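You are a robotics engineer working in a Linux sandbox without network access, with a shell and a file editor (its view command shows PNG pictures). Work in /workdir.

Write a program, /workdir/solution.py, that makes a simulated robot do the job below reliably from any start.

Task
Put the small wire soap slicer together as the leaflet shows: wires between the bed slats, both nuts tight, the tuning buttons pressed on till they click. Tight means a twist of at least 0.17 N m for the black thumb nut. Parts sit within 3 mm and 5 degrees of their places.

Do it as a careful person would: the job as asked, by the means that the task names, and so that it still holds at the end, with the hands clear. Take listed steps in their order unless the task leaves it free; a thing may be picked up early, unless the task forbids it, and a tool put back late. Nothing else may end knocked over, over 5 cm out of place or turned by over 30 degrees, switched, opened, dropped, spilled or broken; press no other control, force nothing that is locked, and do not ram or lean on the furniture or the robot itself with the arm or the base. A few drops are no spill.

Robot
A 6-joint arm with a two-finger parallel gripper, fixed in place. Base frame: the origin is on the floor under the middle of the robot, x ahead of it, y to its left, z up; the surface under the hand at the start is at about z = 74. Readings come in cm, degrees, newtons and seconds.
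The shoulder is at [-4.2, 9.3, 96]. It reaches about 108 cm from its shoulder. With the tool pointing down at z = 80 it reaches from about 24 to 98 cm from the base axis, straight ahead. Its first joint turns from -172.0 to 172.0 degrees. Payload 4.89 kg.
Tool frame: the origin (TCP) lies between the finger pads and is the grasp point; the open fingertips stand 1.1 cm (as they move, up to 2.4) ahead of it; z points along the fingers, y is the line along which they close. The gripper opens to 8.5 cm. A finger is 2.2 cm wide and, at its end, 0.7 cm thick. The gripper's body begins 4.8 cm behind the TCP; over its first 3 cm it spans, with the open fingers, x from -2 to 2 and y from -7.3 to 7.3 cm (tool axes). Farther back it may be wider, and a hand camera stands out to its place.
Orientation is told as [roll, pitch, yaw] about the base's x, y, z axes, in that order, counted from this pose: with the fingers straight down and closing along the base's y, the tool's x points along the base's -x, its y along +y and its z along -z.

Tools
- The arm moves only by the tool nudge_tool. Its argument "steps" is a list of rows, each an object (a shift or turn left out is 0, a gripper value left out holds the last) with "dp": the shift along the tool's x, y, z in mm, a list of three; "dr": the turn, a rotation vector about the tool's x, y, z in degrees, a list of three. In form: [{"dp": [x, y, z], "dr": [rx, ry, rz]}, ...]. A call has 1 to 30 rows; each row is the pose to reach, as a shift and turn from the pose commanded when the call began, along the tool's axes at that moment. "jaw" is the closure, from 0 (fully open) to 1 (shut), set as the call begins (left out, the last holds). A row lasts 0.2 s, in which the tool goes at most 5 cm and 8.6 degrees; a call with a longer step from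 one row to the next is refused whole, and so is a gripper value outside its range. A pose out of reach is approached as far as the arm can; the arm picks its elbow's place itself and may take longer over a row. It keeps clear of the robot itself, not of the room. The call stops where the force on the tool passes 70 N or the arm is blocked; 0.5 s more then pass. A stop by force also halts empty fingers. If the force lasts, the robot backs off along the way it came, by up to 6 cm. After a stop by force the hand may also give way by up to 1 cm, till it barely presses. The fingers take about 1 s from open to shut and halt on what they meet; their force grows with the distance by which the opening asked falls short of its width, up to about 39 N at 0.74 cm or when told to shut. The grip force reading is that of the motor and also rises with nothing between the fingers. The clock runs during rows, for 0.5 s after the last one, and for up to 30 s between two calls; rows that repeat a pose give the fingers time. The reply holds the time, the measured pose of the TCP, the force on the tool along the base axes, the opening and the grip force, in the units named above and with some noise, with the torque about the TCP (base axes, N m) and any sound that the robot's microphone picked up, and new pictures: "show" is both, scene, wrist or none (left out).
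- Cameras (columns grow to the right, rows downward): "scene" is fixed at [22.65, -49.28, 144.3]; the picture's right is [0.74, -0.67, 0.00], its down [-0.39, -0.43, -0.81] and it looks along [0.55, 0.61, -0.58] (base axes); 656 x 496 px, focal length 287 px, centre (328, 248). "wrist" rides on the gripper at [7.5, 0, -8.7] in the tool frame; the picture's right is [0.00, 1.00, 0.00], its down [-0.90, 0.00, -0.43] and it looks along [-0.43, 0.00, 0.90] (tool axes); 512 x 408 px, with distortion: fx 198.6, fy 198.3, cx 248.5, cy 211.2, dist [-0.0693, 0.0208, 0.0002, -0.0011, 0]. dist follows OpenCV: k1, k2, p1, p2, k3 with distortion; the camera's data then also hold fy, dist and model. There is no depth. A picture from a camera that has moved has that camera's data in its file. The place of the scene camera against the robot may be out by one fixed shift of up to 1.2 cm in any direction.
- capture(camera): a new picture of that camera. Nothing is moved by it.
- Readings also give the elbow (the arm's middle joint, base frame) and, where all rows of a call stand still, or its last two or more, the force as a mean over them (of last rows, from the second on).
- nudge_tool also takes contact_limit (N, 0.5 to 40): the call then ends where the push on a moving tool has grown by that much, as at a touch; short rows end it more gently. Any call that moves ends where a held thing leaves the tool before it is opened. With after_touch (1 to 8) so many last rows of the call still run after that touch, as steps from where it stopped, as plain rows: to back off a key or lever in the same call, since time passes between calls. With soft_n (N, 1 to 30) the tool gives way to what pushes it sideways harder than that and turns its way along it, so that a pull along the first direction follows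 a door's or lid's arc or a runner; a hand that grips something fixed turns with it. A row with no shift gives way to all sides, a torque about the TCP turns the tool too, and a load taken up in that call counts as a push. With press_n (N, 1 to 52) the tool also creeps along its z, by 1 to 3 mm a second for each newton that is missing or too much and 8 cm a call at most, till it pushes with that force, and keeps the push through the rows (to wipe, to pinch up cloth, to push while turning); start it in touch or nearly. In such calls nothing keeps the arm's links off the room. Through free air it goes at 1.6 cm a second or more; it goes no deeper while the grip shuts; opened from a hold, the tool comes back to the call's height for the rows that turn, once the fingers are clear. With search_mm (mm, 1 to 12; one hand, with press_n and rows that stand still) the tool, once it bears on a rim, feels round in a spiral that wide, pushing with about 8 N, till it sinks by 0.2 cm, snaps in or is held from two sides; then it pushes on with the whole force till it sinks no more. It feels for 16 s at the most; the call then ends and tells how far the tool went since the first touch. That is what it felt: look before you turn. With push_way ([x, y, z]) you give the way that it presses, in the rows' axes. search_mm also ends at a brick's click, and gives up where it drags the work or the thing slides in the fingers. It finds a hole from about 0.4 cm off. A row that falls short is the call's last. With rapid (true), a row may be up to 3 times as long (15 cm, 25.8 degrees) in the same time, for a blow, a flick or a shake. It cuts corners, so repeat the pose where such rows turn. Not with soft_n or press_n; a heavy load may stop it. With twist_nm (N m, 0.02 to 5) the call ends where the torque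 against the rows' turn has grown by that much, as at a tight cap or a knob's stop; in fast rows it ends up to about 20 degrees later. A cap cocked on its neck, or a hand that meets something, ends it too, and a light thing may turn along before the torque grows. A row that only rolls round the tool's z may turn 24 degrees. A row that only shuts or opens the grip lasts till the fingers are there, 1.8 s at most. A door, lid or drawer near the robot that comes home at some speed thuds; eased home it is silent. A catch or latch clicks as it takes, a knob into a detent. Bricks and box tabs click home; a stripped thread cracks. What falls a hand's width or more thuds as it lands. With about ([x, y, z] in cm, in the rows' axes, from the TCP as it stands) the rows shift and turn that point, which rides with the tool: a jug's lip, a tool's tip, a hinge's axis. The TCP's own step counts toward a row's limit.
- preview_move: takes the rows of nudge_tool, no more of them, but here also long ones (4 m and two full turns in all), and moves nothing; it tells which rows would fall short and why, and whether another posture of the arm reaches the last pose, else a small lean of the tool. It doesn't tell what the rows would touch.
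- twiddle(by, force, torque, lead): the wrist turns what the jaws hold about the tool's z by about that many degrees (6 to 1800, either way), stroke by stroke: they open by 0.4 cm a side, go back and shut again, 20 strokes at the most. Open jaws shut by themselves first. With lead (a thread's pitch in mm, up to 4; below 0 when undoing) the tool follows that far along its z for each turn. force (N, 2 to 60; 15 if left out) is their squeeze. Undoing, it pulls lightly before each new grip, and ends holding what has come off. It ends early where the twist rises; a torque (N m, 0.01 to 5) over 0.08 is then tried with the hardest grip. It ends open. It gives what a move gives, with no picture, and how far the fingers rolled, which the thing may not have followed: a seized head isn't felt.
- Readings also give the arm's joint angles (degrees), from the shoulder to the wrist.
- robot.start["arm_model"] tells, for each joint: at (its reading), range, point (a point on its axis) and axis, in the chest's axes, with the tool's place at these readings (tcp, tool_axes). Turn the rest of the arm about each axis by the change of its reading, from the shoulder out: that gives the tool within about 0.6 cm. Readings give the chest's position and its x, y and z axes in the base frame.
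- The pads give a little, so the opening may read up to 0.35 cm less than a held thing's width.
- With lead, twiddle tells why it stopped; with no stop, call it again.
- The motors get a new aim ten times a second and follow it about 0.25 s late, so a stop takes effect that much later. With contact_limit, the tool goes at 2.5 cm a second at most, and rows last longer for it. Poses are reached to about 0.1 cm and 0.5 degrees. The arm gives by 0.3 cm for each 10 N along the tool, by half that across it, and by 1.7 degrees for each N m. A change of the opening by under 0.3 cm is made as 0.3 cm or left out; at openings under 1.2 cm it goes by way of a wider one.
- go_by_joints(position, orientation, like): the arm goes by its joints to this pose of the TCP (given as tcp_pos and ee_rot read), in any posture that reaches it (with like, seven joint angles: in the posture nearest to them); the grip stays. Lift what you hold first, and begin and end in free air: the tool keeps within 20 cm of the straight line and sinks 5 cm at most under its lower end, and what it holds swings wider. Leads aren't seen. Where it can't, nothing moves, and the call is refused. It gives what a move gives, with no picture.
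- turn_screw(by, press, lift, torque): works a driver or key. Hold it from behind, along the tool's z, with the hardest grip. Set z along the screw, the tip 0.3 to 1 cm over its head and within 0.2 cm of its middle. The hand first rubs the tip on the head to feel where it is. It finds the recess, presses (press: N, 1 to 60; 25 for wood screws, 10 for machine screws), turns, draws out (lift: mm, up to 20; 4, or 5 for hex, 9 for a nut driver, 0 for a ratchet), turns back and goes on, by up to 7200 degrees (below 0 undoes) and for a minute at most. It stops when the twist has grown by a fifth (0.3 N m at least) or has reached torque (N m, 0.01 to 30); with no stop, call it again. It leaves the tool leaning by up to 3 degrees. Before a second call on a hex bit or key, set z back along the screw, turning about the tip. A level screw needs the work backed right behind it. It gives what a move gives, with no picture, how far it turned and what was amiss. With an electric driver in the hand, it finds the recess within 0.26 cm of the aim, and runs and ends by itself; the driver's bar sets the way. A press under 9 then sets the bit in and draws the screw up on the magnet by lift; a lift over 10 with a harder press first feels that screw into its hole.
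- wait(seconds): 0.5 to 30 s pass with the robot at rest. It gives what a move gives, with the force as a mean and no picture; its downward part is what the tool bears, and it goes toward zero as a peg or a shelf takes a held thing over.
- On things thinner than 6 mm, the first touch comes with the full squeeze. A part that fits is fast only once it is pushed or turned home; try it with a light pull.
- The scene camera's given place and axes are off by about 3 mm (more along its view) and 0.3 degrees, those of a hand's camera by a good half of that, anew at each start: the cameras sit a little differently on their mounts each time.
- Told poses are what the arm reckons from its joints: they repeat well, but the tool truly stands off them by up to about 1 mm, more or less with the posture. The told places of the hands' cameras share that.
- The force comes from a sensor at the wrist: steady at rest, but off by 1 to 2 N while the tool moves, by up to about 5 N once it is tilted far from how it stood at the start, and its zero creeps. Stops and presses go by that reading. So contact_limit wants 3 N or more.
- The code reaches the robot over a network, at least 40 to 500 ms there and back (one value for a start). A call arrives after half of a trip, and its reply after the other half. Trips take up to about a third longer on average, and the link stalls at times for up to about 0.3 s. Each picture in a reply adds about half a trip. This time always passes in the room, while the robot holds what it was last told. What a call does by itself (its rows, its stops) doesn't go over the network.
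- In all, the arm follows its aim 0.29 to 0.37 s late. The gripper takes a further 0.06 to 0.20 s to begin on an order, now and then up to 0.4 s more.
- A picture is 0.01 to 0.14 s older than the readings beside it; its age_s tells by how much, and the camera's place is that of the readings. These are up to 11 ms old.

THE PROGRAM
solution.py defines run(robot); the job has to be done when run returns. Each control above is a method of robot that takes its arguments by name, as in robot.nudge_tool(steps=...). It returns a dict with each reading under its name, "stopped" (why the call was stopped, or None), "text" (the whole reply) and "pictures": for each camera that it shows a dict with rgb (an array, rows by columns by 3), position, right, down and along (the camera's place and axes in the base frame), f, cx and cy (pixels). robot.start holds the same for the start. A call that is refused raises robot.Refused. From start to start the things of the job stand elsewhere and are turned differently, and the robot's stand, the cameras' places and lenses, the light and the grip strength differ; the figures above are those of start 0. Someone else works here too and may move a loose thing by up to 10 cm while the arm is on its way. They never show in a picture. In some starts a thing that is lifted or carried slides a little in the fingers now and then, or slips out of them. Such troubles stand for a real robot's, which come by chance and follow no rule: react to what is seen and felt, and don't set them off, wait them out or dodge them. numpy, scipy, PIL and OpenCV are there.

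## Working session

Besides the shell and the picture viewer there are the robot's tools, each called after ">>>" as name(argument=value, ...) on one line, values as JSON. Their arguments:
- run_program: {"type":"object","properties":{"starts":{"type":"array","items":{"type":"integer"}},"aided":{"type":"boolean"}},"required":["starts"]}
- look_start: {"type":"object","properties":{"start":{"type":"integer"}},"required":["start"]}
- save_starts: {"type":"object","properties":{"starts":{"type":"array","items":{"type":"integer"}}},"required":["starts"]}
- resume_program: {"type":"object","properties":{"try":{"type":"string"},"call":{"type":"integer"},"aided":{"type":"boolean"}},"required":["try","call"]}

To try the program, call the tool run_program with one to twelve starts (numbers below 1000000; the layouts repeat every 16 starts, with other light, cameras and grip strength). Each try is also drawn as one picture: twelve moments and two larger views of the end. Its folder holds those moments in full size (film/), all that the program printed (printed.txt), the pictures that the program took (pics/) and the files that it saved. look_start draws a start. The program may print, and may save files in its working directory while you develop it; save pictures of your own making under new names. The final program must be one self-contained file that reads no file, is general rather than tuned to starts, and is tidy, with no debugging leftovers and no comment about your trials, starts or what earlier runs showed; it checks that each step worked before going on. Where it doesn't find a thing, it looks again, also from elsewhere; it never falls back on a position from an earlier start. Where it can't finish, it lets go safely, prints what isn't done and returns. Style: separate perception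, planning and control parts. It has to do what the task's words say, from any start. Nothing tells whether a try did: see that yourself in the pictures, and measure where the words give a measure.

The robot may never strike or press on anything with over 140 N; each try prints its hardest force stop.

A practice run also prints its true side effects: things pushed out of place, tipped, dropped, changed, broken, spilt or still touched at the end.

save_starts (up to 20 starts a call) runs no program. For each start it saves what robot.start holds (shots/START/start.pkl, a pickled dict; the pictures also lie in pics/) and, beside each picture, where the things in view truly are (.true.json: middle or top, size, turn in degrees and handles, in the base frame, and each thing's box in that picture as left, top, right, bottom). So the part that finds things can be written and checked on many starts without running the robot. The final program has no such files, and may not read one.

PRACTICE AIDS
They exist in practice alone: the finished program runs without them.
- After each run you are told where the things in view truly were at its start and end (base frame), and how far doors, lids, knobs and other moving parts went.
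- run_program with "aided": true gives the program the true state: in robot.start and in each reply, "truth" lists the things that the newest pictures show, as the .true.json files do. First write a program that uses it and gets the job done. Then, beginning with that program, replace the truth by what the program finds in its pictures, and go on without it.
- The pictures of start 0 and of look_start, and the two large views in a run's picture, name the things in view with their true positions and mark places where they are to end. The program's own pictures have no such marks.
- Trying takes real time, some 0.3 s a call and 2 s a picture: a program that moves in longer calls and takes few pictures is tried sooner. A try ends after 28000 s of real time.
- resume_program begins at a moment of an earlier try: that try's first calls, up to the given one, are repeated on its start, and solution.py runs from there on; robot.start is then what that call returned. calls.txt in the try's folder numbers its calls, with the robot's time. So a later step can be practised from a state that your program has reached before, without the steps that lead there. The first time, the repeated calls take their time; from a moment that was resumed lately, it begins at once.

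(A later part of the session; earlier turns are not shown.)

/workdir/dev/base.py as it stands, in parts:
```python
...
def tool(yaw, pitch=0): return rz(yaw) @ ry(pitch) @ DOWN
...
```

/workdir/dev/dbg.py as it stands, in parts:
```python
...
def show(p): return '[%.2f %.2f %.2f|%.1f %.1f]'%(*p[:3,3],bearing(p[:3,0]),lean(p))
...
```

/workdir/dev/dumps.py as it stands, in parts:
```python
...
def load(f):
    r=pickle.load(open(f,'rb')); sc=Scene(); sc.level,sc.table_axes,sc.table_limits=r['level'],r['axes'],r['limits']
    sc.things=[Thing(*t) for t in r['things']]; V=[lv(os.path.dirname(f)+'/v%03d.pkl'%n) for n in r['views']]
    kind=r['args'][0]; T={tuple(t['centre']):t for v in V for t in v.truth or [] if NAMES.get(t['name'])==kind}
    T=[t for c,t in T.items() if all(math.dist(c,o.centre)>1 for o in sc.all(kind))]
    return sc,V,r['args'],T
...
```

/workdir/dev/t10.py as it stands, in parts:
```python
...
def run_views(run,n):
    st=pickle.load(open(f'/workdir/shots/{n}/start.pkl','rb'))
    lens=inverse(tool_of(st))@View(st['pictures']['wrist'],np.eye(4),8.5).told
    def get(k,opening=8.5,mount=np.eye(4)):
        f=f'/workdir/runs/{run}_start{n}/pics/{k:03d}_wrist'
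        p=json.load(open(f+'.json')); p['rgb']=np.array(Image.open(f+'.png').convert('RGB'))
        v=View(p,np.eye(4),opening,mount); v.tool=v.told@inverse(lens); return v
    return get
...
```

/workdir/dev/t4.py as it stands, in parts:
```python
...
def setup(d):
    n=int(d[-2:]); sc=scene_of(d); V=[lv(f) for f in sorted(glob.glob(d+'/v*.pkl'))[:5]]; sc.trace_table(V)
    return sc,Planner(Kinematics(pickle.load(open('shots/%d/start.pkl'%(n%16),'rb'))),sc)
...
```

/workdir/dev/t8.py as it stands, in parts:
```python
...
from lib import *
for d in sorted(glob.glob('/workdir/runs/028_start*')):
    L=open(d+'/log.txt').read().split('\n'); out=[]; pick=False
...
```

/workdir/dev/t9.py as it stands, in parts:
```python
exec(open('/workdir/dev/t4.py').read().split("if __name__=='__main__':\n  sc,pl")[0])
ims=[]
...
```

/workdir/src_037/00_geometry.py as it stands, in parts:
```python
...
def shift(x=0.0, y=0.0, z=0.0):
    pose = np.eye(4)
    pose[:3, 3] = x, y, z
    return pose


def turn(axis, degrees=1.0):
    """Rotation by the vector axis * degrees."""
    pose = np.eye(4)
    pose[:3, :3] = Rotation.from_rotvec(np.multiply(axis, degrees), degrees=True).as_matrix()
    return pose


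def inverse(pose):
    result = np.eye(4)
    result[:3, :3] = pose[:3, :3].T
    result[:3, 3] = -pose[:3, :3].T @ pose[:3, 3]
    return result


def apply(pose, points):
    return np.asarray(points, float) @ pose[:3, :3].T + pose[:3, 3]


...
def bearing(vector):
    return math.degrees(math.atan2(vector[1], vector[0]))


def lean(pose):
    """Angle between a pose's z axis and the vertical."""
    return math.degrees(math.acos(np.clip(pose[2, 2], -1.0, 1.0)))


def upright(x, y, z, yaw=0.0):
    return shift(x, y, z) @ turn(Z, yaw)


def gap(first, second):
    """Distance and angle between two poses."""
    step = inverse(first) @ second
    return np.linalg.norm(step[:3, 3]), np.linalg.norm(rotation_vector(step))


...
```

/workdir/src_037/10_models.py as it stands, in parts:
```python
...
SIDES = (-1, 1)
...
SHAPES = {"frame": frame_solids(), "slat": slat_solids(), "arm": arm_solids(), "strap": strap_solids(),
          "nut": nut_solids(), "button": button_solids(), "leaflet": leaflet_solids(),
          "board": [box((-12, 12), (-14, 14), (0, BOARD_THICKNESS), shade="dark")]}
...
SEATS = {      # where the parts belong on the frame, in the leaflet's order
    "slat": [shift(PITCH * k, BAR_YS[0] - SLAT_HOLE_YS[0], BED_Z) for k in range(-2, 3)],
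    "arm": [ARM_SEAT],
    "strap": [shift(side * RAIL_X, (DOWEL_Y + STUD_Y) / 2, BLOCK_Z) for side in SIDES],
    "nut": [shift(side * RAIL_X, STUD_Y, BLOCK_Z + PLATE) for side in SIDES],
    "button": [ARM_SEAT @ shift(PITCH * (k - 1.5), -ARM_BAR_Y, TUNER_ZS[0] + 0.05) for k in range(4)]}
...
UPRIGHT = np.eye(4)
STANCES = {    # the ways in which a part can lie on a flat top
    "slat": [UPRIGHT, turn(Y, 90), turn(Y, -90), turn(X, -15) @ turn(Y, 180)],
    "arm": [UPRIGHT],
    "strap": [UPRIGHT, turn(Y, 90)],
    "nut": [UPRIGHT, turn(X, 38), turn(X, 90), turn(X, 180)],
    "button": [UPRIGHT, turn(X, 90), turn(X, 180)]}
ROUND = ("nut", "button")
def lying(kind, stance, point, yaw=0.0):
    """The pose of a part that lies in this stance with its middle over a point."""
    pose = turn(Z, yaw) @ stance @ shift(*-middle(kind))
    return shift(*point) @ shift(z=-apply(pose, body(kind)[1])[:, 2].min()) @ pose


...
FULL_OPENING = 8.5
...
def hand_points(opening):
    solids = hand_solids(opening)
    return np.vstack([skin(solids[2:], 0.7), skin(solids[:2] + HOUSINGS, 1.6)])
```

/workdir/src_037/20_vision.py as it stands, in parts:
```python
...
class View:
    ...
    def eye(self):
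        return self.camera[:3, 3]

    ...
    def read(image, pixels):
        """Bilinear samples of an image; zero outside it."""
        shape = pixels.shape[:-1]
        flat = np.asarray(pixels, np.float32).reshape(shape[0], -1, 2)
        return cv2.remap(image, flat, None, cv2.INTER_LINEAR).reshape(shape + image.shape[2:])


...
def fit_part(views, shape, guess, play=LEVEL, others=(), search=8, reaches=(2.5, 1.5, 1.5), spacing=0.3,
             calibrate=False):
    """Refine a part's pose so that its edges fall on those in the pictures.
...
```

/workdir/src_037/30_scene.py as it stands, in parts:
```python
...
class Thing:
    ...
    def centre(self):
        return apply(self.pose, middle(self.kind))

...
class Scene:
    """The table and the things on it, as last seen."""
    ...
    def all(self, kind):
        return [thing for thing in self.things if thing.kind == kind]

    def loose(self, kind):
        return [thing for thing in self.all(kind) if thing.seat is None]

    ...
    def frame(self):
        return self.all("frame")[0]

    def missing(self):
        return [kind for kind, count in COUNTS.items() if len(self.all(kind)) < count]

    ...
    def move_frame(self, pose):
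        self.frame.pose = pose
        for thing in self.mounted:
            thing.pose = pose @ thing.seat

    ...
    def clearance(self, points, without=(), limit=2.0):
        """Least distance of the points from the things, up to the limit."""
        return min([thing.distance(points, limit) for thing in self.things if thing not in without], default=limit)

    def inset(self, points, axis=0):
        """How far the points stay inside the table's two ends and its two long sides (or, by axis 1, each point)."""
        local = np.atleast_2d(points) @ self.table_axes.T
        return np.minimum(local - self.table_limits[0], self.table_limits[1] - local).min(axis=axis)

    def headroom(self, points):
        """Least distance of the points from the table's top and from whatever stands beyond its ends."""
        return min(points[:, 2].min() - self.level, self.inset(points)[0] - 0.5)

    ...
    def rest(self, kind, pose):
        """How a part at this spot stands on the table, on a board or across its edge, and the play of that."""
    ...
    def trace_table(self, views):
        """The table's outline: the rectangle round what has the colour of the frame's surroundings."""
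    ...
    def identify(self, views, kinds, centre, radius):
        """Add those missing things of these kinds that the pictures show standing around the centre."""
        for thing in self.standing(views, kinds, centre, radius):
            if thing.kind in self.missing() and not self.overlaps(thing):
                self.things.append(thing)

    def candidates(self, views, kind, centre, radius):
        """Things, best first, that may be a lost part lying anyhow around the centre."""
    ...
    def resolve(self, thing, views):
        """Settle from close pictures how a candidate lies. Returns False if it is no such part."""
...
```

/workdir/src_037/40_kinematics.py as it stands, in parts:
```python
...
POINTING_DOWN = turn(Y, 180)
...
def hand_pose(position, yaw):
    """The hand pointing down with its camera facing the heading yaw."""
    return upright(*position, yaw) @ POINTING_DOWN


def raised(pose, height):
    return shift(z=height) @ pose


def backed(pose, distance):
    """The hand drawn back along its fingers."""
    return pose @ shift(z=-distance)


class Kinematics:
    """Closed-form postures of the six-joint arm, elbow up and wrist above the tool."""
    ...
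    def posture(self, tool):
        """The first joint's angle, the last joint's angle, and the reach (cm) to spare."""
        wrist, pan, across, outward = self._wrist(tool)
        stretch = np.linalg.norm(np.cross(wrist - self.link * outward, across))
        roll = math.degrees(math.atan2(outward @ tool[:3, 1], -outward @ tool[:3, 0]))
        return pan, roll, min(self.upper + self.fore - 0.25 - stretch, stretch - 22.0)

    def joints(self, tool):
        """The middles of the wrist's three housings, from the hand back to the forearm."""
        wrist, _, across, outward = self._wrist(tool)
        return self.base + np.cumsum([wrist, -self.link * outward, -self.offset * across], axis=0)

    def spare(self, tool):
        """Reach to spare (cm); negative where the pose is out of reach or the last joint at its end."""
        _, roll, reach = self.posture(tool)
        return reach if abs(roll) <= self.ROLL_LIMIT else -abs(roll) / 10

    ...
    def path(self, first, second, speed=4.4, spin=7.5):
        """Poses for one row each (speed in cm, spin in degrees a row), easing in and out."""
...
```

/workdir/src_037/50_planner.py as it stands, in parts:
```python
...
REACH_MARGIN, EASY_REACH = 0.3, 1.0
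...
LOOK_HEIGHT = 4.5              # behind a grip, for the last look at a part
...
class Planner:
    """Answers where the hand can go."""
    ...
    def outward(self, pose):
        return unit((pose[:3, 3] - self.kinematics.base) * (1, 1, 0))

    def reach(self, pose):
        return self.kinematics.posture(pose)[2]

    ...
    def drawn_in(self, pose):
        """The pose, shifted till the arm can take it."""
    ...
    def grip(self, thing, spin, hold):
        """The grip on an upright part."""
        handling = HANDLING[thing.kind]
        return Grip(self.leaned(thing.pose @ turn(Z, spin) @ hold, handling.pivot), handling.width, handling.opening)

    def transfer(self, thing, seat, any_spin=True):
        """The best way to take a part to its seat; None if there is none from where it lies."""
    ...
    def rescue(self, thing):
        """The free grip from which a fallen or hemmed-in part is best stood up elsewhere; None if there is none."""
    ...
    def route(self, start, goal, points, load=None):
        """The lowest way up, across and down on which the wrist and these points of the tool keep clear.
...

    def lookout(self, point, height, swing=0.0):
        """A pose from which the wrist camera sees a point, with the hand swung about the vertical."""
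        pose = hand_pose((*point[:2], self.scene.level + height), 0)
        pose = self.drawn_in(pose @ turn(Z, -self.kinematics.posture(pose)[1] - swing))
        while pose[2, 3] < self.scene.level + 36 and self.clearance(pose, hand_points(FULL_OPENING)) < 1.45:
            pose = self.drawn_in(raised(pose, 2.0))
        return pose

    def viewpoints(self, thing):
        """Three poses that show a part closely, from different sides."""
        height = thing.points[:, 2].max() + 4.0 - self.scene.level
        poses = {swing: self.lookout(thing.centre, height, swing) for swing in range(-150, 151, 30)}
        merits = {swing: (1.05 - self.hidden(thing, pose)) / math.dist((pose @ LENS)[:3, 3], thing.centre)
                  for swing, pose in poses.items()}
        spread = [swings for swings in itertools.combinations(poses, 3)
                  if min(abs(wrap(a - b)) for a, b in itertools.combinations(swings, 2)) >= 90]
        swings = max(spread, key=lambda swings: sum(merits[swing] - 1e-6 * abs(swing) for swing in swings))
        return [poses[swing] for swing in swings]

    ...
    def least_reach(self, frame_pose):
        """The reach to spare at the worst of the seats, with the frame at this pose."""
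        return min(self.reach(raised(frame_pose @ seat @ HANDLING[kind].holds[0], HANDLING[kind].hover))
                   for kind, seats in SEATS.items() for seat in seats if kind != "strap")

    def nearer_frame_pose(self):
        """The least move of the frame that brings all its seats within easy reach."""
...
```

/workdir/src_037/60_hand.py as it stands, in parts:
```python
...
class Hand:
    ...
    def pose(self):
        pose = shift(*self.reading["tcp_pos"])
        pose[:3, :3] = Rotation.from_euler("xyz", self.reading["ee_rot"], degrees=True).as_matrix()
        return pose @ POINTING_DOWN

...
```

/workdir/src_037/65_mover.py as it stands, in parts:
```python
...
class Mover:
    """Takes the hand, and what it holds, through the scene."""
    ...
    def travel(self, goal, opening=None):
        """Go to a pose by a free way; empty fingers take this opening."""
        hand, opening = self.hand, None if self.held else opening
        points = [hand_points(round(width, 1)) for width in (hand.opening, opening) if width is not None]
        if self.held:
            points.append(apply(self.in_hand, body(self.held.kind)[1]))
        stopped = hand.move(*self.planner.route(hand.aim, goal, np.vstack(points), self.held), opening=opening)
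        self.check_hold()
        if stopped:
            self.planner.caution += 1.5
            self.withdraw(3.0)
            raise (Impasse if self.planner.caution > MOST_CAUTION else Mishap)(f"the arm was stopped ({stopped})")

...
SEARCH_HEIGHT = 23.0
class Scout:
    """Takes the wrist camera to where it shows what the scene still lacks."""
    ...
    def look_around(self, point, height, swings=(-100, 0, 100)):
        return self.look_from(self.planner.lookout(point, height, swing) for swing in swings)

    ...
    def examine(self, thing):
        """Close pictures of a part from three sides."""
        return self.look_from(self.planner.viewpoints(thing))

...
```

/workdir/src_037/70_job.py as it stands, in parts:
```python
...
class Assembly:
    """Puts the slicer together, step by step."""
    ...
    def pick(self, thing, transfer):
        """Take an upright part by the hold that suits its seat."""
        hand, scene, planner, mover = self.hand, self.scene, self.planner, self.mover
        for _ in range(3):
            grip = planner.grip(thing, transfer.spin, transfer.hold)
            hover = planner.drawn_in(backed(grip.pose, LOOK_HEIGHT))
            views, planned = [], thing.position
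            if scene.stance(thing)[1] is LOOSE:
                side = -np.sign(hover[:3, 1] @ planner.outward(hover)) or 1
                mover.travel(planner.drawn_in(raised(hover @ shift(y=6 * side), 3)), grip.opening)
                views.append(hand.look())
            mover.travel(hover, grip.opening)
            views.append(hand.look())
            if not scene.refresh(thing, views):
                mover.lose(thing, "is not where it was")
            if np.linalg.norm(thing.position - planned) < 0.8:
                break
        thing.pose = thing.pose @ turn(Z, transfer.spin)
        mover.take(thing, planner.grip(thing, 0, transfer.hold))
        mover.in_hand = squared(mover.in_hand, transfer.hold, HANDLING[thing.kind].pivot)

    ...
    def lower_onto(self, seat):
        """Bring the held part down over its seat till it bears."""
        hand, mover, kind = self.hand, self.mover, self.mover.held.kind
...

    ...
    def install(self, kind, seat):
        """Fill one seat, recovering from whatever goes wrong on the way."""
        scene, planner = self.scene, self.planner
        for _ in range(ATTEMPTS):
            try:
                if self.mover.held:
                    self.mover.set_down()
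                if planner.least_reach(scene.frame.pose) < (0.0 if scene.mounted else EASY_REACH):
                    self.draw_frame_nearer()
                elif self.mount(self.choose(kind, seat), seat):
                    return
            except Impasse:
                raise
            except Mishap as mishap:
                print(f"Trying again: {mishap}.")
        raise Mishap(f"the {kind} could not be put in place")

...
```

```bash
cd /workdir; cat src/40_kinematics.py; cat > dev/t14.py <<'E'
from t10 import *
get=run_views('038',128); st=pickle.load(open('/workdir/shots/128/start.pkl','rb'))
ks=sorted(int(os.path.basename(f)[:3]) for f in glob.glob('/workdir/runs/038_start128/pics/*wrist.png')); print(ks[:10])
views=[get(k) for k in ks[1:6]]; close=[get(k) for k in ks[6:9]]
fit=fit_part(close+views,SHAPES['frame'],upright(52,44.7,74,162),(2,2,1,.05,.05,5),reaches=(6,4,2.5,1.5,1.5),calibrate=True)
mount=close[0].mount; sc=Scene(); sc.level=fit.pose[2,3]; fr=fit.pose; sc.things=[Thing('frame',fr)]
sc.trace_table(views); sc.identify(views,['leaflet','board'],views[2].tool[:3,3],60)
sc.things+=[Thing(k,fr@s,s) for k in SEATS for s in (SEATS[k] if k!='button' else SEATS[k][:2])]+[Thing('button',upright(17,63.1,sc.level+.8,0))]
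pl=Planner(Kinematics(st),sc)
V=[get(k,8.5,mount) for k in (411,413,415)]; C=[get(k,8.5,mount) for k in (418,421,423)]
for v in V+C: print(show(v.tool@POINTING_DOWN),pl.kinematics.posture(v.tool)[1:],pl.kinematics.spare(v.tool),pl.clearance(v.tool,hand_points(8.5)))
if __name__=='__main__':
    cs=sc.candidates(V,'button',np.array([40,57,80.]),30); print([show(t.pose) for t in cs])
    th=cs[0]; print(sc.resolve(th,C),show(th.pose),th.askew); sc.things.append(th)
    tf=pl.transfer(th,SEATS['button'][2]); print(tf)
    g=pl.grip(th,tf.spin,tf.hold) if tf else pl.rescue(th); print(show(g.pose@POINTING_DOWN),pl.kinematics.posture(g.pose)[1:])
    pts=np.vstack([hand_points(8.5),hand_points(round(g.opening,1))])
    goal=backed(g.pose,LOOK_HEIGHT); print(pl.clearance(goal,pts),pl.clearance(goal,hand_points(round(g.opening,1))))
    try: print([show(p) for p in pl.route(C[-1].tool,goal,pts)])
    except Mishap as m: print(m)
E
sleep 5; cd dev; python t14.py
```

```text
# ======================================================================================
# Planning: what the arm can reach, and paths between poses
# ======================================================================================

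POINTING_DOWN = turn(Y, 180)
JOINT_RADIUS = 6.5


def hand_pose(position, yaw):
    """The hand pointing down with its camera facing the heading yaw."""
    return upright(*position, yaw) @ POINTING_DOWN


def raised(pose, height):
    return shift(z=height) @ pose


def backed(pose, distance):
    """The hand drawn back along its fingers."""
    return pose @ shift(z=-distance)


class Kinematics:
    """Closed-form postures of the six-joint arm, elbow up and wrist above the tool."""
    ROLL_LIMIT = 165.0

    def __init__(self, start):
        model = start["arm_model"]
        points, axes = np.array(model["point"], float), np.array(model["axis"], float)
        chest, across = np.array(start["chest position"], float), axes[1]

        def span(first, second):
            return np.linalg.norm(np.cross(second - first, across))

        self.base = chest + points[0] * (1, 1, 0) + points[1] * Z
        self.upper, self.fore = span(points[1], points[3]), span(points[3], points[4])
        wrist = points[5] + axes[5] * ((points[6] - points[5]) @ axes[5])
        self.offset = (wrist - points[0]) @ across
        self.link = span(points[4], wrist)
        self.hand = np.linalg.norm(np.array(model["tcp"]) - wrist)

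    def _wrist(self, tool):
        """The wrist's place as seen from the base, the first joint's angle, and the wrist's two other axes."""
        wrist = tool[:3, 3] - self.hand * tool[:3, 2] - self.base
        radius = max(math.hypot(wrist[0], wrist[1]), self.offset + 1.0)
        pan = bearing(wrist) - math.degrees(math.asin(self.offset / radius))
        across = turn(Z, pan)[:3, 1]
        return wrist, pan, across, unit(np.cross(tool[:3, 2], across))

    def posture(self, tool):
        """The first joint's angle, the last joint's angle, and the reach (cm) to spare."""
        wrist, pan, across, outward = self._wrist(tool)
        stretch = np.linalg.norm(np.cross(wrist - self.link * outward, across))
        roll = math.degrees(math.atan2(outward @ tool[:3, 1], -outward @ tool[:3, 0]))
        return pan, roll, min(self.upper + self.fore - 0.25 - stretch, stretch - 22.0)

    def joints(self, tool):
        """The middles of the wrist's three housings, from the hand back to the forearm."""
        wrist, _, across, outward = self._wrist(tool)
        return self.base + np.cumsum([wrist, -self.link * outward, -self.offset * across], axis=0)

    def spare(self, tool):
        """Reach to spare (cm); negative where the pose is out of reach or the last joint at its end."""
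        _, roll, reach = self.posture(tool)
        return reach if abs(roll) <= self.ROLL_LIMIT else -abs(roll) / 10

    def between(self, first, second, share):
        """A pose on the way from first to second, along which the last joint never wraps round."""
        tilts, yaws = [], []
        for pose in (first, second):
            axis = np.cross(-Z, pose[:3, 2])
            tilts.append(unit(axis) * math.degrees(math.atan2(np.linalg.norm(axis), -pose[2, 2])))
            yaw = bearing((turn(-tilts[-1]) @ pose)[:3, 0] * -1)
            pan, roll, _ = self.posture(pose)
            yaws.append(pan - roll + wrap(yaw - pan + roll))
        position, tilt, yaw = ((1 - share) * a + share * b for a, b in ((first[:3, 3], second[:3, 3]), tilts, yaws))
        return shift(*position) @ turn(tilt) @ turn(Z, yaw) @ POINTING_DOWN

    def path(self, first, second, speed=4.4, spin=7.5):
        """Poses for one row each (speed in cm, spin in degrees a row), easing in and out."""
        samples = [self.between(first, second, share) for share in np.linspace(0, 1, 9)]
        angle = sum(gap(a, b)[1] for a, b in zip(samples, samples[1:]))
        rows = max(gap(first, second)[0] / speed, angle / spin)
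        weights = np.ones(max(1, math.ceil(rows + (1 if rows > 0.3 else 0))))
        weights[[0, -1]] = 0.5
        return [self.between(first, second, share) for share in np.cumsum(weights) / weights.sum()]


[0, 2, 5, 8, 10, 14, 17, 20, 23, 26]
[34.509 58.230 96.813 | yaw -47.91 lean 0.28] (99.90292397329358, np.float64(22.298970523412336)) 22.298970523412336 1.5
[34.731 58.255 96.770 | yaw 52.06 lean 0.15] (-0.16592494920339193, np.float64(22.32280485220344)) 22.32280485220344 1.5
[34.710 58.418 96.829 | yaw 151.82 lean 0.07] (-99.9085788839359, np.float64(22.17933872234127)) 22.17933872234127 1.5
[34.369 58.555 79.355 | yaw -37.64 lean 0.11] (89.88203933047268, np.float64(27.28416222936577)) 27.28416222936577 1.5
[34.496 58.531 79.329 | yaw 52.04 lean 0.26] (0.017171337992074855, np.float64(27.188030312302743)) 27.188030312302743 1.5
[34.493 58.678 79.359 | yaw 142.06 lean 0.25] (-89.91273886031375, np.float64(27.034981654815354)) 27.034981654815354 1.5
['[34.436 58.534 73.809 | yaw 0.00 lean 0.00]']
True [34.778 58.563 74.459 | yaw 0.14 lean 1.99] True
Transfer(spin=45, hold=array([[-1.  ,  0.  ,  0.  ,  0.  ],
       [ 0.  ,  1.  ,  0.  ,  0.  ],
       [-0.  ,  0.  , -1.  ,  2.75],
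       [ 0.  ,  0.  ,  0.  ,  1.  ]]), seat=array([[-0.866,  0.5  ,  0.   ,  1.43 ],
       [-0.5  , -0.866,  0.   , -9.8  ],
       [ 0.   ,  0.   ,  1.   ,  4.85 ],
       [ 0.   ,  0.   ,  0.   ,  1.   ]]))
[34.872 58.548 77.208 | yaw 45.15 lean 1.99] (6.086927316395681, np.float64(27.006039553276665))
1.5 1.5
['[34.493 58.678 81.705 | yaw -37.94 lean 179.75]', '[35.027 58.522 81.705 | yaw -134.85 lean 178.01]', '[35.027 58.522 81.705 | yaw -134.85 lean 178.01]']
```

```bash
cd /workdir/dev; cat >> t14.py <<'E'
    for side in (1,-1):
        p=pl.drawn_in(raised(goal@shift(y=6*side),3)); print(side,-np.sign(goal[:3,1]@pl.outward(goal)),pl.clearance(p,pts),pl.clearance(p,hand_points(2.7)))
        try: pl.route(C[-1].tool,p,pts); print('ok')
        except Mishap as m: print(m)
E
python t14.py | tail -4; cat t4.py | head -30; sed -n 100,173p ../src/10_models.py; sed -n 60,106p ../src/45_grips.py
```

```text
1 -1.0 1.5 1.5
ok
-1 -1.0 -0.48699088043659766 0.82089885763383
there is no free way
exec(open('/workdir/dev/t2.py').read().split("if __name__")[0])
def setup(d):
    n=int(d[-2:]); sc=scene_of(d); V=[lv(f) for f in sorted(glob.glob(d+'/v*.pkl'))[:5]]; sc.trace_table(V)
    return sc,Planner(Kinematics(pickle.load(open('shots/%d/start.pkl'%(n%16),'rb'))),sc)
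if __name__=='__main__':
  sc,pl=setup('runs/023_start56')
  for th in sc.all('strap'):
    t=pl.transfer(th,SEATS['strap'][0]); g=pl.grip(th,t.spin,t.hold); print(show(th.pose),show(g.pose),sc.inset(pl.kinematics.joints(g.pose)),show(pl.drawn_in(backed(g.pose,4.5))))
    print([show(p) for p in pl.route(pl.lookout(sc.frame.position,12),pl.drawn_in(backed(g.pose,4.5)),hand_points(2.6))])
  sc,pl=setup('runs/023_start57'); fr=upright(39.77,51.05,73.72,-162)
  sc.things=[t for t in sc.things if t.kind in('board','leaflet')]+[t for t in sc.all('button') if t.position[0]<14]+[Thing('frame',fr)]+[Thing(k,fr@s,s) for k in('slat','arm','strap','nut') for s in SEATS[k]]
  V=[lv('runs/023_start57/v04%d.pkl'%k) for k in(2,3)]; sc.measure_frame(V)
  th=sc.candidates(V,'button',np.array([30,62,0]),22)[0]
  W=[lv('runs/024_start57/v00%d.pkl'%k) for k in(2,5,7)]
  for w in W: w.remount(V[0].mount)
  sc.resolve(th,W); sc.things.append(th)
  def trial(th):
    t0=time.time(); g=pl.rescue(th); ih=inverse(g.pose)@th.pose; t1=time.time(); end=pl.resting_place(th,ih,g.opening)
    print(th.kind,'lean %.0f'%lean(th.pose),'-> pick tilt %.0f w%.2f room %.2f'%(180-lean(g.pose),g.width,pl.room(g.pose,g.opening,[th])),'mid in hand',(apply(ih,middle(th.kind))-(0,0,fingertip(g.width))).round(2),'| end tilt %.0f part lean %.0f drop %.2f moved %.0f'%(180-lean(end),lean(end@ih),apply(end@ih,body(th.kind)[1])[:,2].min()-sc.rest(th.kind,end@ih)[0][2,3],gap(end@ih,th.pose)[0]),'%.1fs %.1fs'%(t1-t0,time.time()-t1))
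  t0=time.time(); print([show(p) for p in pl.viewpoints(th)],time.time()-t0)
  trial(th); sc.things.remove(th)
  for kind in STANCES:
    for st in STANCES[kind]:
      if kind=='arm': continue
      th=Thing(kind,lying(kind,st,(62,33,sc.level+0.8),20),askew=True); sc.things.append(th)
      try: trial(th)
      except Mishap as e: print(kind,lean(st),e)
      sc.things.remove(th)


@lru_cache
def body(kind):
    """A part's solids as one group, and points in and on them."""
    solids = [solid for solid in SHAPES[kind] if solid.trim != "hole"]
    return Solids(solids), np.vstack([skin(solids, 1.0), [solid.pose[:3, 3] for solid in solids]])


@lru_cache
def middle(kind):
    points = body(kind)[1]
    return (points.min(axis=0) + points.max(axis=0)) / 2


UPRIGHT = np.eye(4)
STANCES = {    # the ways in which a part can lie on a flat top
    "slat": [UPRIGHT, turn(Y, 90), turn(Y, -90), turn(X, -15) @ turn(Y, 180)],
    "arm": [UPRIGHT],
    "strap": [UPRIGHT, turn(Y, 90)],
    "nut": [UPRIGHT, turn(X, 38), turn(X, 90), turn(X, 180)],
    "button": [UPRIGHT, turn(X, 90), turn(X, 180)]}
ROUND = ("nut", "button")


def lying(kind, stance, point, yaw=0.0):
    """The pose of a part that lies in this stance with its middle over a point."""
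    pose = turn(Z, yaw) @ stance @ shift(*-middle(kind))
    return shift(*point) @ shift(z=-apply(pose, body(kind)[1])[:, 2].min()) @ pose


def flipped(kind, pose):
    """The pose with top and bottom exchanged."""
    return pose @ shift(*middle(kind)) @ turn(Y, 180) @ shift(*-middle(kind))


FULL_OPENING = 8.5
LENS = shift(7.5, 0, -8.8) @ turn(Y, -25.4) @ turn(Z, 90)   # the wrist camera in the tool frame


def fingertip(opening):
    """How far the fingertips stand ahead of the TCP; the finger links swing on an arc."""
    return math.sqrt(5.75 ** 2 - (opening / 2 - 0.57) ** 2) - 3.3


def hand_solids(opening):
    """The fingers with their links and the gripper's body, in the tool frame."""
    half, tip = opening / 2, fingertip(opening)
    swing = math.radians(47 * (1 - opening / FULL_OPENING) - 7)
    solids = [post(0, 0, (-19, -8.6), 3.8), box((-3.0, 3.0), (-3.4, 3.4), (-8.6, -6.1))]
    for side in SIDES:
        knuckle = (0, side * (half + 0.75), tip - 4.45)
        heel = (0, side * (half + 2.5), tip - 5.1)
        crank = (0, side * (3.06 + 3.17 * math.cos(swing)), -8.35 + 3.17 * math.sin(swing))
        solids += [box((-1.1, 1.1), (side * half, side * (half + 0.7)), (tip - 3.8, tip)),
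                   box((-0.75, 0.75), (side * (half + 0.7), side * (half + 1.25)), (tip - 4.5, tip - 1.2)),
                   rod(np.subtract(knuckle, 1.8 * X), np.add(knuckle, 1.8 * X), 0.55),
                   rod(np.subtract(heel, 1.35 * X), np.add(heel, 1.35 * X), 0.55),
                   beam(knuckle, heel, 0.75, 0.6), beam(heel, crank, 1.35, 0.55),
                   beam((0, side * 1.32, -7.75), knuckle, 1.95, 0.6),
                   beam((0, side * 3.06, -8.35), crank, 1.0, 0.7)]
    return solids


HOUSINGS = [box((-1.8, 1.8), (-1.7, 1.7), (-2.8, 0.0)).moved(LENS),
            box((-5.4, -3.5), (-1.6, 1.6), (-12.2, -8.0)), post(0, 0, (-32, -20), 6.0)]


@lru_cache
def hand_points(opening):
    solids = hand_solids(opening)
    return np.vstack([skin(solids[2:], 0.7), skin(solids[:2] + HOUSINGS, 1.6)])


    corners = [(x, side * (opening / 2 + 0.7), fingertip(opening)) for x in (-1.1, 1.1) for side in SIDES]
    return apply(pose, corners)[:, 2].min()


def pinches(thing):
    """Grips on a part as it lies, each with a cost for how little of the pads it uses."""
    pose, ground = thing.pose, thing.points[:, 2].min()
    if thing.kind in ROUND:
        pose = pose @ turn(Z, math.degrees(math.atan2(-pose[2, 0], pose[2, 1])))
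    for point, axis, width in PINCHES[thing.kind]:
        closing = pose[:3, :3] @ axis
        slope = math.degrees(math.asin(np.clip(closing[2], -1, 1)))
        if abs(slope) > STEEPEST:
            continue
        square = upright(*apply(pose, point), bearing(closing) - 90) @ turn(X, slope)
        for pitch, depth, offset in itertools.product(range(-STEEPEST, STEEPEST + 1, 10), (0.7, 0.4, 0.1),
                                                      (0, -0.5, 0.5)):
            hand = square @ turn(Y, pitch) @ POINTING_DOWN @ shift(offset, 0, depth - fingertip(width))
            if lowest_finger(hand, width + 0.9) > ground + 0.04 and lean(hand) >= 179 - STEEPEST:
                cost = 0.2 * abs(pitch) + 0.5 * abs(slope) - 25 * depth + 8 * abs(offset)
                yield from ((cost, Grip(pose, width, width + 0.9)) for pose in (hand, hand @ turn(Z, 180)))


def righting(kind, in_hand, opening):
    """How to tip the hand so that a held part comes to lie nearer to upright.

    Returns a cost, and the hand's pose that sets the part down at the origin.
    """
    top = (POINTING_DOWN @ in_hand)[:3, 2]
    if kind == "strap" and top[2] < 0:
        top = -top
    angle = math.degrees(math.acos(np.clip(top[2], -1, 1)))
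    tips = [min(angle, step) * unit(np.cross(top, Z) + 1e-6 * Y) for step in range(0, STEEPEST_DOWN + 1, 11)]
    tips += [side * STEEPEST_DOWN * X for side in SIDES if angle > 115]
    turns = Rotation.from_rotvec(tips, degrees=True).as_matrix()
    ups = turns[:, 2] @ POINTING_DOWN[:3, :3]
    underside = (ups @ apply(in_hand, body(kind)[1]).T).min(axis=1)
    lowest = np.minimum(underside, (ups @ hand_points(round(opening, 1)).T).min(axis=1) - 0.05)
    left = np.degrees(np.arccos(np.clip(turns[:, 2] @ top, -1, 1)))
    more_grips = np.sum([left > (52 if kind == "strap" else 22), left > 130], axis=0)
    on_end = 0.0 if kind in ROUND else ups @ in_hand[:3, 1]
    costs = (100 * more_grips + np.min([left, np.abs(left - 90), 180 - left], axis=0) + 200 * on_end ** 2
             + 40 * (underside - lowest) + 0.2 * np.linalg.norm(tips, axis=1))
    pose = turn(tips[costs.argmin()]) @ POINTING_DOWN
    return costs.min(), shift(*-apply(pose @ in_hand, middle(kind))[:2], -lowest[costs.argmin()]) @ pose
```

```bash
cd /workdir; python - <<'E'
p='src/50_planner.py'; s=open(p).read()
old=s[s.index('    def lookout(self'):s.index('    def viewpoints(self')]
new='''    def lifted_clear(self, pose):
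        """The pose, drawn within reach and raised till the fingers have room to open and shut."""
        pose, points = self.drawn_in(pose), np.vstack([hand_points(FULL_OPENING), hand_points(2.4)])
        while pose[2, 3] < self.scene.level + 36 and self.clearance(pose, points) < 1.45:
            pose = self.drawn_in(raised(pose, 2.0))
        return pose

    def lookout(self, point, height, swing=0.0):
        """A pose from which the wrist camera sees a point, with the hand swung about the vertical."""
        pose = hand_pose((*point[:2], self.scene.level + height), 0)
        return self.lifted_clear(pose @ turn(Z, -self.kinematics.posture(pose)[1] - swing))

    def side_view(self, hover):
        """A pose for a second picture of what lies under the hand, from the side with more room or reach."""
        poses = [self.lifted_clear(raised(hover @ shift(y=6 * side), 3)) for side in SIDES]
        return min(poses, key=lambda pose: pose[2, 3] - 0.1 * self.reach(pose))

'''
s=s.replace(old,new); open(p,'w').write(s)
p='src/70_job.py'; s=open(p).read()
s=s.replace('''                side = -np.sign(hover[:3, 1] @ planner.outward(hover)) or 1
                mover.travel(planner.drawn_in(raised(hover @ shift(y=6 * side), 3)), grip.opening)
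''','''                mover.travel(planner.side_view(hover), grip.opening)
'''); open(p,'w').write(s)
p='src/65_mover.py'; s=open(p).read()
s=s.replace('''        hand, opening = self.hand, None if self.held else opening
''','''        hand, opening = self.hand, None if self.held else opening
        if opening is not None and opening < hand.opening - 3.0:
            hand.rest(3, opening=opening)
'''); open(p,'w').write(s)
E
cat dev/t2.py | head -20
cat > dev/stress.py <<'E'
# offline: drop a part at random, run the real control code on a perfect fake robot, count dead ends
import os,sys; os.chdir('/workdir')
exec(open('/workdir/dev/t4.py').read().split("if __name__")[0])
import io,contextlib,copy
class FakeHand(Hand):
    def __init__(s,kin,pose): s.kinematics,s.aim,s.w,s.clicks,s.mount=kin,pose,8.5,0,np.eye(4)
    pose=property(lambda s:s.aim); opening=property(lambda s:s.w); force=property(lambda s:np.zeros(3))
    def follow(s,poses,opening=None,**k):
        if opening is not None: s.w=opening
        s.aim=poses[-1]
    def move(s,*g,speed=0,**k): return s.follow(list(g),**k)
    def jump(s,g): s.aim=g
    def touch_down(s,end,h,l): s.aim=end
    def look(s):
        class V: tool=s.aim
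        return V
def close_on(s,grip): s.hand.aim,s.hand.w=grip.pose,grip.width; return True
Mover.close_on=close_on
Scene.refresh=lambda *a:True; Scene.measure_frame=lambda *a:True; Scene.is_seated=lambda *a:True
Scene.measure_held=lambda s,t,ih,v:ih
Assembly.place=lambda s,seat,took=None:s.lower_onto(seat)
Assembly.screw_down=lambda *a:None; Assembly.press_button=lambda *a:True
_forget=Scene.forget
def forget(s,t):
    _forget(s,t); s.lost=t
    if not t.hemmed_in:
        up=t.pose[:3,2]; st=min(STANCES[t.kind],key=lambda st:np.linalg.norm(st[2,:3]-t.pose[2,:3]) if t.kind not in ROUND else abs(st[2,2]-up[2]))
        if t.kind=='strap' and up[2]<-.6: st=UPRIGHT
        base=s.rest(t.kind,t.pose)[0][2,3]; ax=1 if t.kind not in ROUND else 0
        s.lost=Thing(t.kind,lying(t.kind,st,(*t.centre[:2],base),bearing(t.pose[:3,ax])-90*ax),askew=True)
    else: s.lost=Thing(t.kind,t.pose,askew=True)
Scene.forget=forget
def search(s,kind):
    t=s.scene.lost; s.look_around(t.centre,SEARCH_HEIGHT); s.scene.things.append(t)
    try: s.examine(t)
    except Mishap: s.scene.things.remove(t); raise
    return t
Scout.search=search
seed=int(sys.argv[1]); R=np.random.default_rng(seed); dirs=sorted(glob.glob('runs/028_start*')); t0=time.time(); n=bad=0
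setups={d:setup(d) for d in dirs}
while time.time()-t0<float(sys.argv[2]):
    d=dirs[R.integers(len(dirs))]; sc,pl=copy.deepcopy(setups[d])
    if pl.least_reach(sc.frame.pose)<EASY_REACH: sc.move_frame(pl.nearer_frame_pose())
    order=[(k,s) for k in SEATS for s in SEATS[k]]; i=R.choice([0,1,2,3,4,6,7,8,9,10,11,12,13]); kind,seat=order[i]
    for k,s in order[:i+1]:
        t=min(sc.loose(k),key=lambda t:gap(t.pose,sc.frame.pose@s)[0]); origin=t.centre; sc.things.remove(t)
        if s is not seat: sc.things.append(Thing(k,sc.frame.pose@s,s))
    goal=(sc.frame.pose@seat)[:3,3]; u=R.random(); p=origin*(1-u)+goal*u+R.normal(0,4,3)
    st=STANCES[kind][R.integers(len(STANCES[kind]))] if R.random()<.5 else UPRIGHT
    th=Thing(kind,lying(kind,st,(*p[:2],sc.rest(kind,shift(*p))[0][2,3]),R.uniform(0,360)),askew=True)
    loc=apply(inverse(sc.frame.pose),th.points)
    if sc.clearance(th.points,sc.all('board'),1)<0.1 or sc.inset(th.points).min()<1 or (np.abs(loc[:,:2]).max(axis=1)<11.5).any(): continue
    a=Assembly.__new__(Assembly); a.scene,a.planner=sc,pl; a.hand=FakeHand(pl.kinematics,pl.lookout(goal,20)); a.mover=Mover(a.hand,sc,pl); a.scout=Scout(a.mover); a.doubts=[]
    sc.lost=th; out=io.StringIO(); n+=1; others=len(sc.loose(kind)); where=apply(inverse(sc.frame.pose),th.centre).round(1); l=lean(th.pose)
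    try:
        with contextlib.redirect_stdout(out):
            for s in SEATS[kind][len(SEATS[kind])-others-1:][:2 if others else 1]:
                if kind in sc.missing() or any(t.askew for t in sc.loose(kind)): a.install(kind,s)
    except Mishap as m: out.write('GAVE UP %s\n'%m)
    if out.getvalue():
        L=out.getvalue().replace('Trying again: ','').strip().split('\n'); bad+=1
        print(d[-2:],kind,i,'lean %.0f'%l,where[:2],{x:L.count(x) for x in L},flush=True)
print('cases',n,'with trouble',bad)
E
export OMP_NUM_THREADS=1 OPENBLAS_NUM_THREADS=1; (python dev/stress.py 1 500 > /tmp/s1.txt 2>&1 &) ; python dev/stress.py 2 500 > /tmp/s2.txt 2>&1; sleep 20; cat /tmp/s1.txt /tmp/s2.txt | cut -c1-220
```

```text
exec(open('/workdir/dev/lib.py').read())
import re
def P(s):
    v=[float(x) for x in re.findall(r'-?\d+\.?\d*',s)]; return upright(*v[:4])
def scene_of(d):
    sc=Scene(); L=open(d+'/log.txt').read().split('\n'); i=[k for k,l in enumerate(L) if l.startswith('mount')][0]
    for l in L[i+1:i+20]:
        if not l.startswith('    ') or '#' in l: break
        sc.things.append(Thing(l.split()[0],P(l[l.index('['):])))
    sc.level=sc.frame.position[2]; return sc
if __name__=='__main__':
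  for d in sorted(glob.glob('runs/02[23]*')):
    sc=scene_of(d); V=[lv(f) for f in sorted(glob.glob(d+'/v*.pkl'))[:5]]
    V=[v for v in V if bearing(v.tool[:3,3]-(6,0,0))>20]; sc.level=74
    sc.trace_table(V); print(d[-2:],int(d[-2:])%16,len(V),'%.1f'%bearing(sc.table_axes[0]),sc.table_limits.T.round(1).tolist())
  sc=scene_of('runs/023_start57'); fr=upright(39.77,51.05,73.72,-162)
  sc.things=[t for t in sc.things if t.kind in('board','leaflet')]+[t for t in sc.all('button') if t.position[0]<14]+[Thing('frame',fr)]+[Thing(k,fr@s,s) for k in('slat','arm','strap','nut') for s in SEATS[k]]
  V=[lv('runs/023_start57/v04%d.pkl'%k) for k in(2,3)]; print(sc.measure_frame(V)); t0=time.time()
  C=sc.candidates(V,'button',np.array([30,62,0]),22); print([(c.centre,show(c.pose)) for c in C],time.time()-t0)
  W=[lv('runs/024_start57/v00%d.pkl'%k) for k in(2,5,7)]
Traceback (most recent call last):
  File "/workdir/dev/stress.py", line 3, in <module>
    exec(open('/workdir/dev/t4.py').read().split("if __name__")[0])
    ~~~~^^^^^^^^^^^^^^^^^^^^^^^^^^^^^^^^^^^^^^^^^^^^^^^^^^^^^^^^^^^
  File "<string>", line 1
    exec(open('/workdir/dev/t2.py').read().split("
                                                 ^
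SyntaxError: unterminated string literal (detected at line 1)
Traceback (most recent call last):
  File "/workdir/dev/stress.py", line 3, in <module>
    exec(open('/workdir/dev/t4.py').read().split("if __name__")[0])
    ~~~~^^^^^^^^^^^^^^^^^^^^^^^^^^^^^^^^^^^^^^^^^^^^^^^^^^^^^^^^^^^
  File "<string>", line 1
    exec(open('/workdir/dev/t2.py').read().split("
                                                 ^
SyntaxError: unterminated string literal (detected at line 1)
```

```bash
cd /workdir; sed -i '3s/.*/exec(open("\/workdir\/dev\/t4.py").read().split("\\nif __name__")[0])/' dev/stress.py
export OMP_NUM_THREADS=1 OPENBLAS_NUM_THREADS=1; (python dev/stress.py 1 500 > /tmp/s1.txt 2>&1 &) ; python dev/stress.py 2 500 > /tmp/s2.txt 2>&1; sleep 20; cat /tmp/s1.txt /tmp/s2.txt | cut -c1-220
```

```text
83 slat 0 lean 165 [ -2.1 -14.6] {'there is no free way.': 9, 'GAVE UP the slat could not be put in place': 1}
91 strap 7 lean 0 [15.   0.9] {'there is no free way.': 10, 'GAVE UP the strap could not be put in place': 1}
cases 141 with trouble 2
cases 139 with trouble 0
```

```bash
cd /workdir; python - <<'E'
p='dev/stress.py'; s=open(p).read()
s=s.replace("seed=int(sys.argv[1])","""import traceback
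_route=Planner.route; fails=[]
def route(s,start,goal,points,load=None):
    try: return _route(s,start,goal,points,load)
    except Mishap:
        fails.append('%s start %s clr %.2f goal %s clr %.2f spare %.1f %.1f'%('>'.join(f.name for f in traceback.extract_stack()[2:-2]),show(start@POINTING_DOWN),s.clearance(start,points,[load]),show(goal@POINTING_DOWN),s.clearance(goal,points,[load]),s.kinematics.spare(start),s.kinematics.spare(goal))); raise
Planner.route=route
only=[int(x) for x in sys.argv[3:]]
seed=int(sys.argv[1])""")
s=s.replace("    try:\n        with contextlib","    del fails[:]\n    if only and n not in only:\n        if n>max(only): break\n        continue\n    try:\n        with contextlib")
s=s.replace("print(d[-2:],kind,i,","print('#%d'%n,d[-2:],kind,i,").replace("for x in L},flush=True)","for x in L},*['\\n    '+f for f in list(dict.fromkeys(fails))[:2]],flush=True)")
open(p,'w').write(s)
E
export OMP_NUM_THREADS=1 OPENBLAS_NUM_THREADS=1; (python dev/stress.py 1 520 > /tmp/s1.txt 2>&1 &) ; python dev/stress.py 3 520 > /tmp/s2.txt 2>&1; sleep 20; cat /tmp/s1.txt /tmp/s2.txt | cut -c1-260
```

```text
#34 83 slat 0 lean 165 [ -2.1 -14.6] {'there is no free way.': 9, 'GAVE UP the slat could not be put in place': 1} 
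    mount>stand_up>set_down start [60.097 55.506 78.552 | yaw 94.10 lean 40.00] clr 1.50 goal [30.949 84.597 81.322 | yaw 45.00 lean 50.00] clr 1.50 spare 2.4 16.7 
    set_down start [60.097 55.506 78.552 | yaw 94.10 lean 40.00] clr 1.50 goal [30.949 84.597 81.322 | yaw 45.00 lean 50.00] clr 1.50 spare 2.4 16.7
#101 91 strap 7 lean 0 [15.   0.9] {'there is no free way.': 10, 'GAVE UP the strap could not be put in place': 1} 
    mount>pick start [66.825 33.847 83.369 | yaw 107.99 lean 0.00] clr 1.50 goal [68.956 27.785 84.569 | yaw 178.39 lean 0.00] clr 1.50 spare 22.0 -16.6
cases 149 with trouble 2
#80 82 button 12 lean 0 [-15.4  -5.6] {'there is no free way.': 1} 
    mount><lambda>>lower_onto>line_up start [50.051 59.543 79.230 | yaw 68.76 lean 0.00] clr 1.12 goal [57.530 43.941 83.680 | yaw -20.40 lean 0.00] clr 1.03 spare 18.2 23.8
#89 81 slat 4 lean 165 [23.8  7.4] {'GAVE UP the slat could not be put in place': 1}
cases 149 with trouble 2
```

```bash
cd /workdir; python - <<'E'
p='src/50_planner.py'; s=open(p).read()
s=s.replace("return min(poses, key=lambda pose: pose[2, 3] - 0.1 * self.reach(pose))","return min(poses, key=lambda pose: (self.kinematics.spare(pose) < 0, pose[2, 3] - 0.1 * self.reach(pose)))")
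open(p,'w').write(s)
p='dev/stress.py'; s=open(p).read()
s=s.replace("seed=int(sys.argv[1])","""if only:
    _slack=Planner.slack; _rp=Planner.resting_place
    def slack(s,way,points,without):
        r=_slack(s,way,points,without)
        if r<0 and len(fails)<1 and os.environ.get('V'):
            P=[p for a,b in zip(way,way[1:]) for p in s.kinematics.path(a,b,1.5,8.0)]; w=min(P,key=lambda p:s.clearance(p,points,without)); J=s.kinematics.joints(w)
            print('slack %.2f z %.0f'%(r,way[1][2,3]),show(w@POINTING_DOWN),'pts %.1f %.1f joints %.1f %.1f'%(s.scene.clearance(apply(w,points),without),s.scene.headroom(apply(w,points)),s.scene.clearance(J,without,9)-6.5,s.scene.headroom(J)-6.5),file=sys.stderr)
        return r
    def rp(s,t,ih,o):
        e=_rp(s,t,ih,o); print('from',show(t.pose),t.pose[2,:3].round(2),'w',o,'->',None if e is None else (show(e@ih),(e@ih)[2,:3].round(2),round(180-lean(e))),file=sys.stderr); return e
    Planner.slack,Planner.resting_place=slack,rp
seed=int(sys.argv[1])""",1)
open(p,'w').write(s)
E
V=1 python dev/stress.py 1 500 34 101 2>&1 | cut -c1-200 | awk '!s[$0]++' | head -40;  python dev/stress.py 3 500 89 2>&1 | cut -c1-200 | head -14
```

```text
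from [65.550 52.158 78.877 | yaw -49.30 lean 165.00] [-0.   -0.26 -0.97] w 3.5 -> ('[65.716 50.607 76.977 | yaw 90.00 lean 124.85]', array([ 0.82, -0.05, -0.57]), 55)
slack -1.04 z 81 [64.945 50.962 80.638 | yaw 131.05 lean 35.99] pts 0.2 0.5 joints 2.5 16.7
slack -0.98 z 81 [65.061 51.017 80.638 | yaw 128.92 lean 35.35] pts 0.1 0.5 joints 2.5 16.9
slack -0.95 z 81 [66.294 49.980 80.638 | yaw 125.17 lean 34.24] pts -0.3 0.5 joints 2.5 17.3
slack -0.95 z 81 [68.132 47.652 80.638 | yaw 122.12 lean 33.34] pts -0.3 0.5 joints 2.5 17.7
from [65.571 51.866 77.215 | yaw -84.70 lean 90.00] [1. 0. 0.] w 1.58 -> ('[35.571 81.866 74.800 | yaw -135.00 lean 0.00]', array([0., 0., 1.]), 50)
slack -1.01 z 81 [34.592 80.961 81.322 | yaw 54.64 lean 40.65] pts -0.6 2.9 joints 2.5 13.1
slack -1.00 z 81 [39.993 60.748 81.322 | yaw 67.29 lean 22.46] pts -0.7 2.7 joints 2.5 20.3
slack -1.09 z 83 [40.838 74.727 83.322 | yaw 64.75 lean 26.24] pts -0.6 4.6 joints 2.5 20.9
slack -1.16 z 83 [34.825 74.376 83.322 | yaw 57.57 lean 36.98] pts -0.6 4.8 joints 2.5 16.6
slack -1.52 z 85 [37.715 77.844 85.322 | yaw 60.34 lean 33.07] pts -0.6 6.7 joints 2.5 20.2
slack -0.90 z 85 [34.825 74.376 85.322 | yaw 57.57 lean 36.98] pts -0.7 6.8 joints 2.5 18.6
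slack -1.42 z 87 [32.510 83.039 87.322 | yaw 49.65 lean 45.95] pts -0.7 9.1 joints 2.5 16.8
slack -1.77 z 89 [30.949 84.597 88.655 | yaw 45.00 lean 50.00] pts -0.7 10.6 joints 2.5 16.4
slack -0.85 z 91 [30.949 84.597 87.750 | yaw 45.00 lean 50.00] pts -0.6 9.7 joints 2.5 15.5
slack -1.51 z 93 [30.949 84.597 89.572 | yaw 45.00 lean 50.00] pts -0.8 11.5 joints 2.5 17.3
slack -2.09 z 95 [30.949 84.597 90.422 | yaw 45.00 lean 50.00] pts -0.7 12.4 joints 2.5 18.1
slack -1.81 z 97 [30.949 84.597 87.867 | yaw 45.00 lean 50.00] pts -0.6 9.8 joints 2.5 15.6
slack -1.51 z 99 [30.949 84.597 89.572 | yaw 45.00 lean 50.00] pts -0.8 11.5 joints 2.5 17.3
slack -1.97 z 101 [30.949 84.597 87.750 | yaw 45.00 lean 50.00] pts -0.6 9.7 joints 2.5 15.5
slack -1.73 z 103 [30.949 84.597 87.922 | yaw 45.00 lean 50.00] pts -0.7 9.9 joints 2.5 15.6
slack -1.51 z 105 [30.949 84.597 89.572 | yaw 45.00 lean 50.00] pts -0.8 11.5 joints 2.5 17.3
slack -1.87 z 107 [30.949 84.597 87.822 | yaw 45.00 lean 50.00] pts -0.6 9.8 joints 2.5 15.5
slack -1.68 z 109 [30.949 84.597 87.953 | yaw 45.00 lean 50.00] pts -0.7 9.9 joints 2.5 15.7
#34 83 slat 0 lean 165 [ -2.1 -14.6] {'there is no free way.': 9, 'GAVE UP the slat could not be put in place': 1} 
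    mount>stand_up>set_down start [60.097 55.506 78.552 | yaw 94.10 lean 40.00] clr 1.50 goal [30.949 84.597 81.322 | yaw 45.00 lean 50.00] clr 1.50 spare 2.4 16.7 
    set_down start [60.097 55.506 78.552 | yaw 94.10 lean 40.00] clr 1.50 goal [30.949 84.597 81.322 | yaw 45.00 lean 50.00] clr 1.50 spare 2.4 16.7
slack -0.89 z 83 [69.748 41.146 82.880 | yaw -69.43 lean 0.00] pts -0.0 6.4 joints 2.5 26.7
slack -0.74 z 83 [69.916 43.134 82.880 | yaw -136.30 lean 0.00] pts 0.6 6.4 joints 2.5 26.7
slack -0.58 z 83 [69.916 43.134 82.880 | yaw -136.30 lean 0.00] pts 0.6 6.4 joints 2.5 26.7
cases 102 with trouble 1
from [85.570 40.462 79.627 | yaw -132.65 lean 165.00] [-0.   -0.26 -0.97] w 3.5 -> ('[85.405 38.911 77.727 | yaw -90.00 lean 124.85]', array([-0.82, -0.05, -0.57]), 55)
from [85.435 38.566 78.550 | yaw 85.90 lean 90.00] [-1.  0.  0.] w 1.8 -> ('[85.435 36.666 76.050 | yaw 0.00 lean 90.00]', array([-1., -0., -0.]), 0)
from [85.435 36.666 78.550 | yaw 90.00 lean 90.00] [-1.  0.  0.] w 1.8 -> ('[85.435 34.766 76.050 | yaw 0.00 lean 90.00]', array([-1.,  0., -0.]), 0)
from [85.435 34.766 78.550 | yaw 90.00 lean 90.00] [-1.  0.  0.] w 1.8 -> ('[85.435 32.866 76.050 | yaw 0.00 lean 90.00]', array([-1.,  0.,  0.]), 0)
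from [85.435 32.866 78.550 | yaw 90.00 lean 90.00] [-1.  0.  0.] w 1.8 -> ('[85.435 30.966 76.050 | yaw 0.00 lean 90.00]', array([-1.,  0., -0.]), 0)
from [85.435 30.966 78.550 | yaw 90.00 lean 90.00] [-1.  0.  0.] w 1.8 -> ('[85.435 29.066 76.050 | yaw 0.00 lean 90.00]', array([-1.,  0.,  0.]), 0)
from [85.435 29.066 78.550 | yaw 90.00 lean 90.00] [-1.  0.  0.] w 1.8 -> ('[85.435 27.166 76.050 | yaw 0.00 lean 90.00]', array([-1.,  0., -0.]), 0)
from [85.435 27.166 78.550 | yaw 90.00 lean 90.00] [-1.  0.  0.] w 1.8 -> ('[85.435 28.266 76.050 | yaw 0.00 lean 90.00]', array([-1.,  0.,  0.]), 0)
from [85.435 28.266 78.550 | yaw 90.00 lean 90.00] [-1.  0.  0.] w 1.8 -> ('[85.435 29.366 76.050 | yaw 0.00 lean 90.00]', array([-1.,  0., -0.]), 0)
from [85.435 29.366 78.550 | yaw 90.00 lean 90.00] [-1.  0.  0.] w 1.8 -> ('[85.435 27.466 76.050 | yaw 0.00 lean 90.00]', array([-1.,  0.,  0.]), 0)
#89 81 slat 4 lean 165 [23.8  7.4] {'GAVE UP the slat could not be put in place': 1}
cases 90 with trouble 1
```

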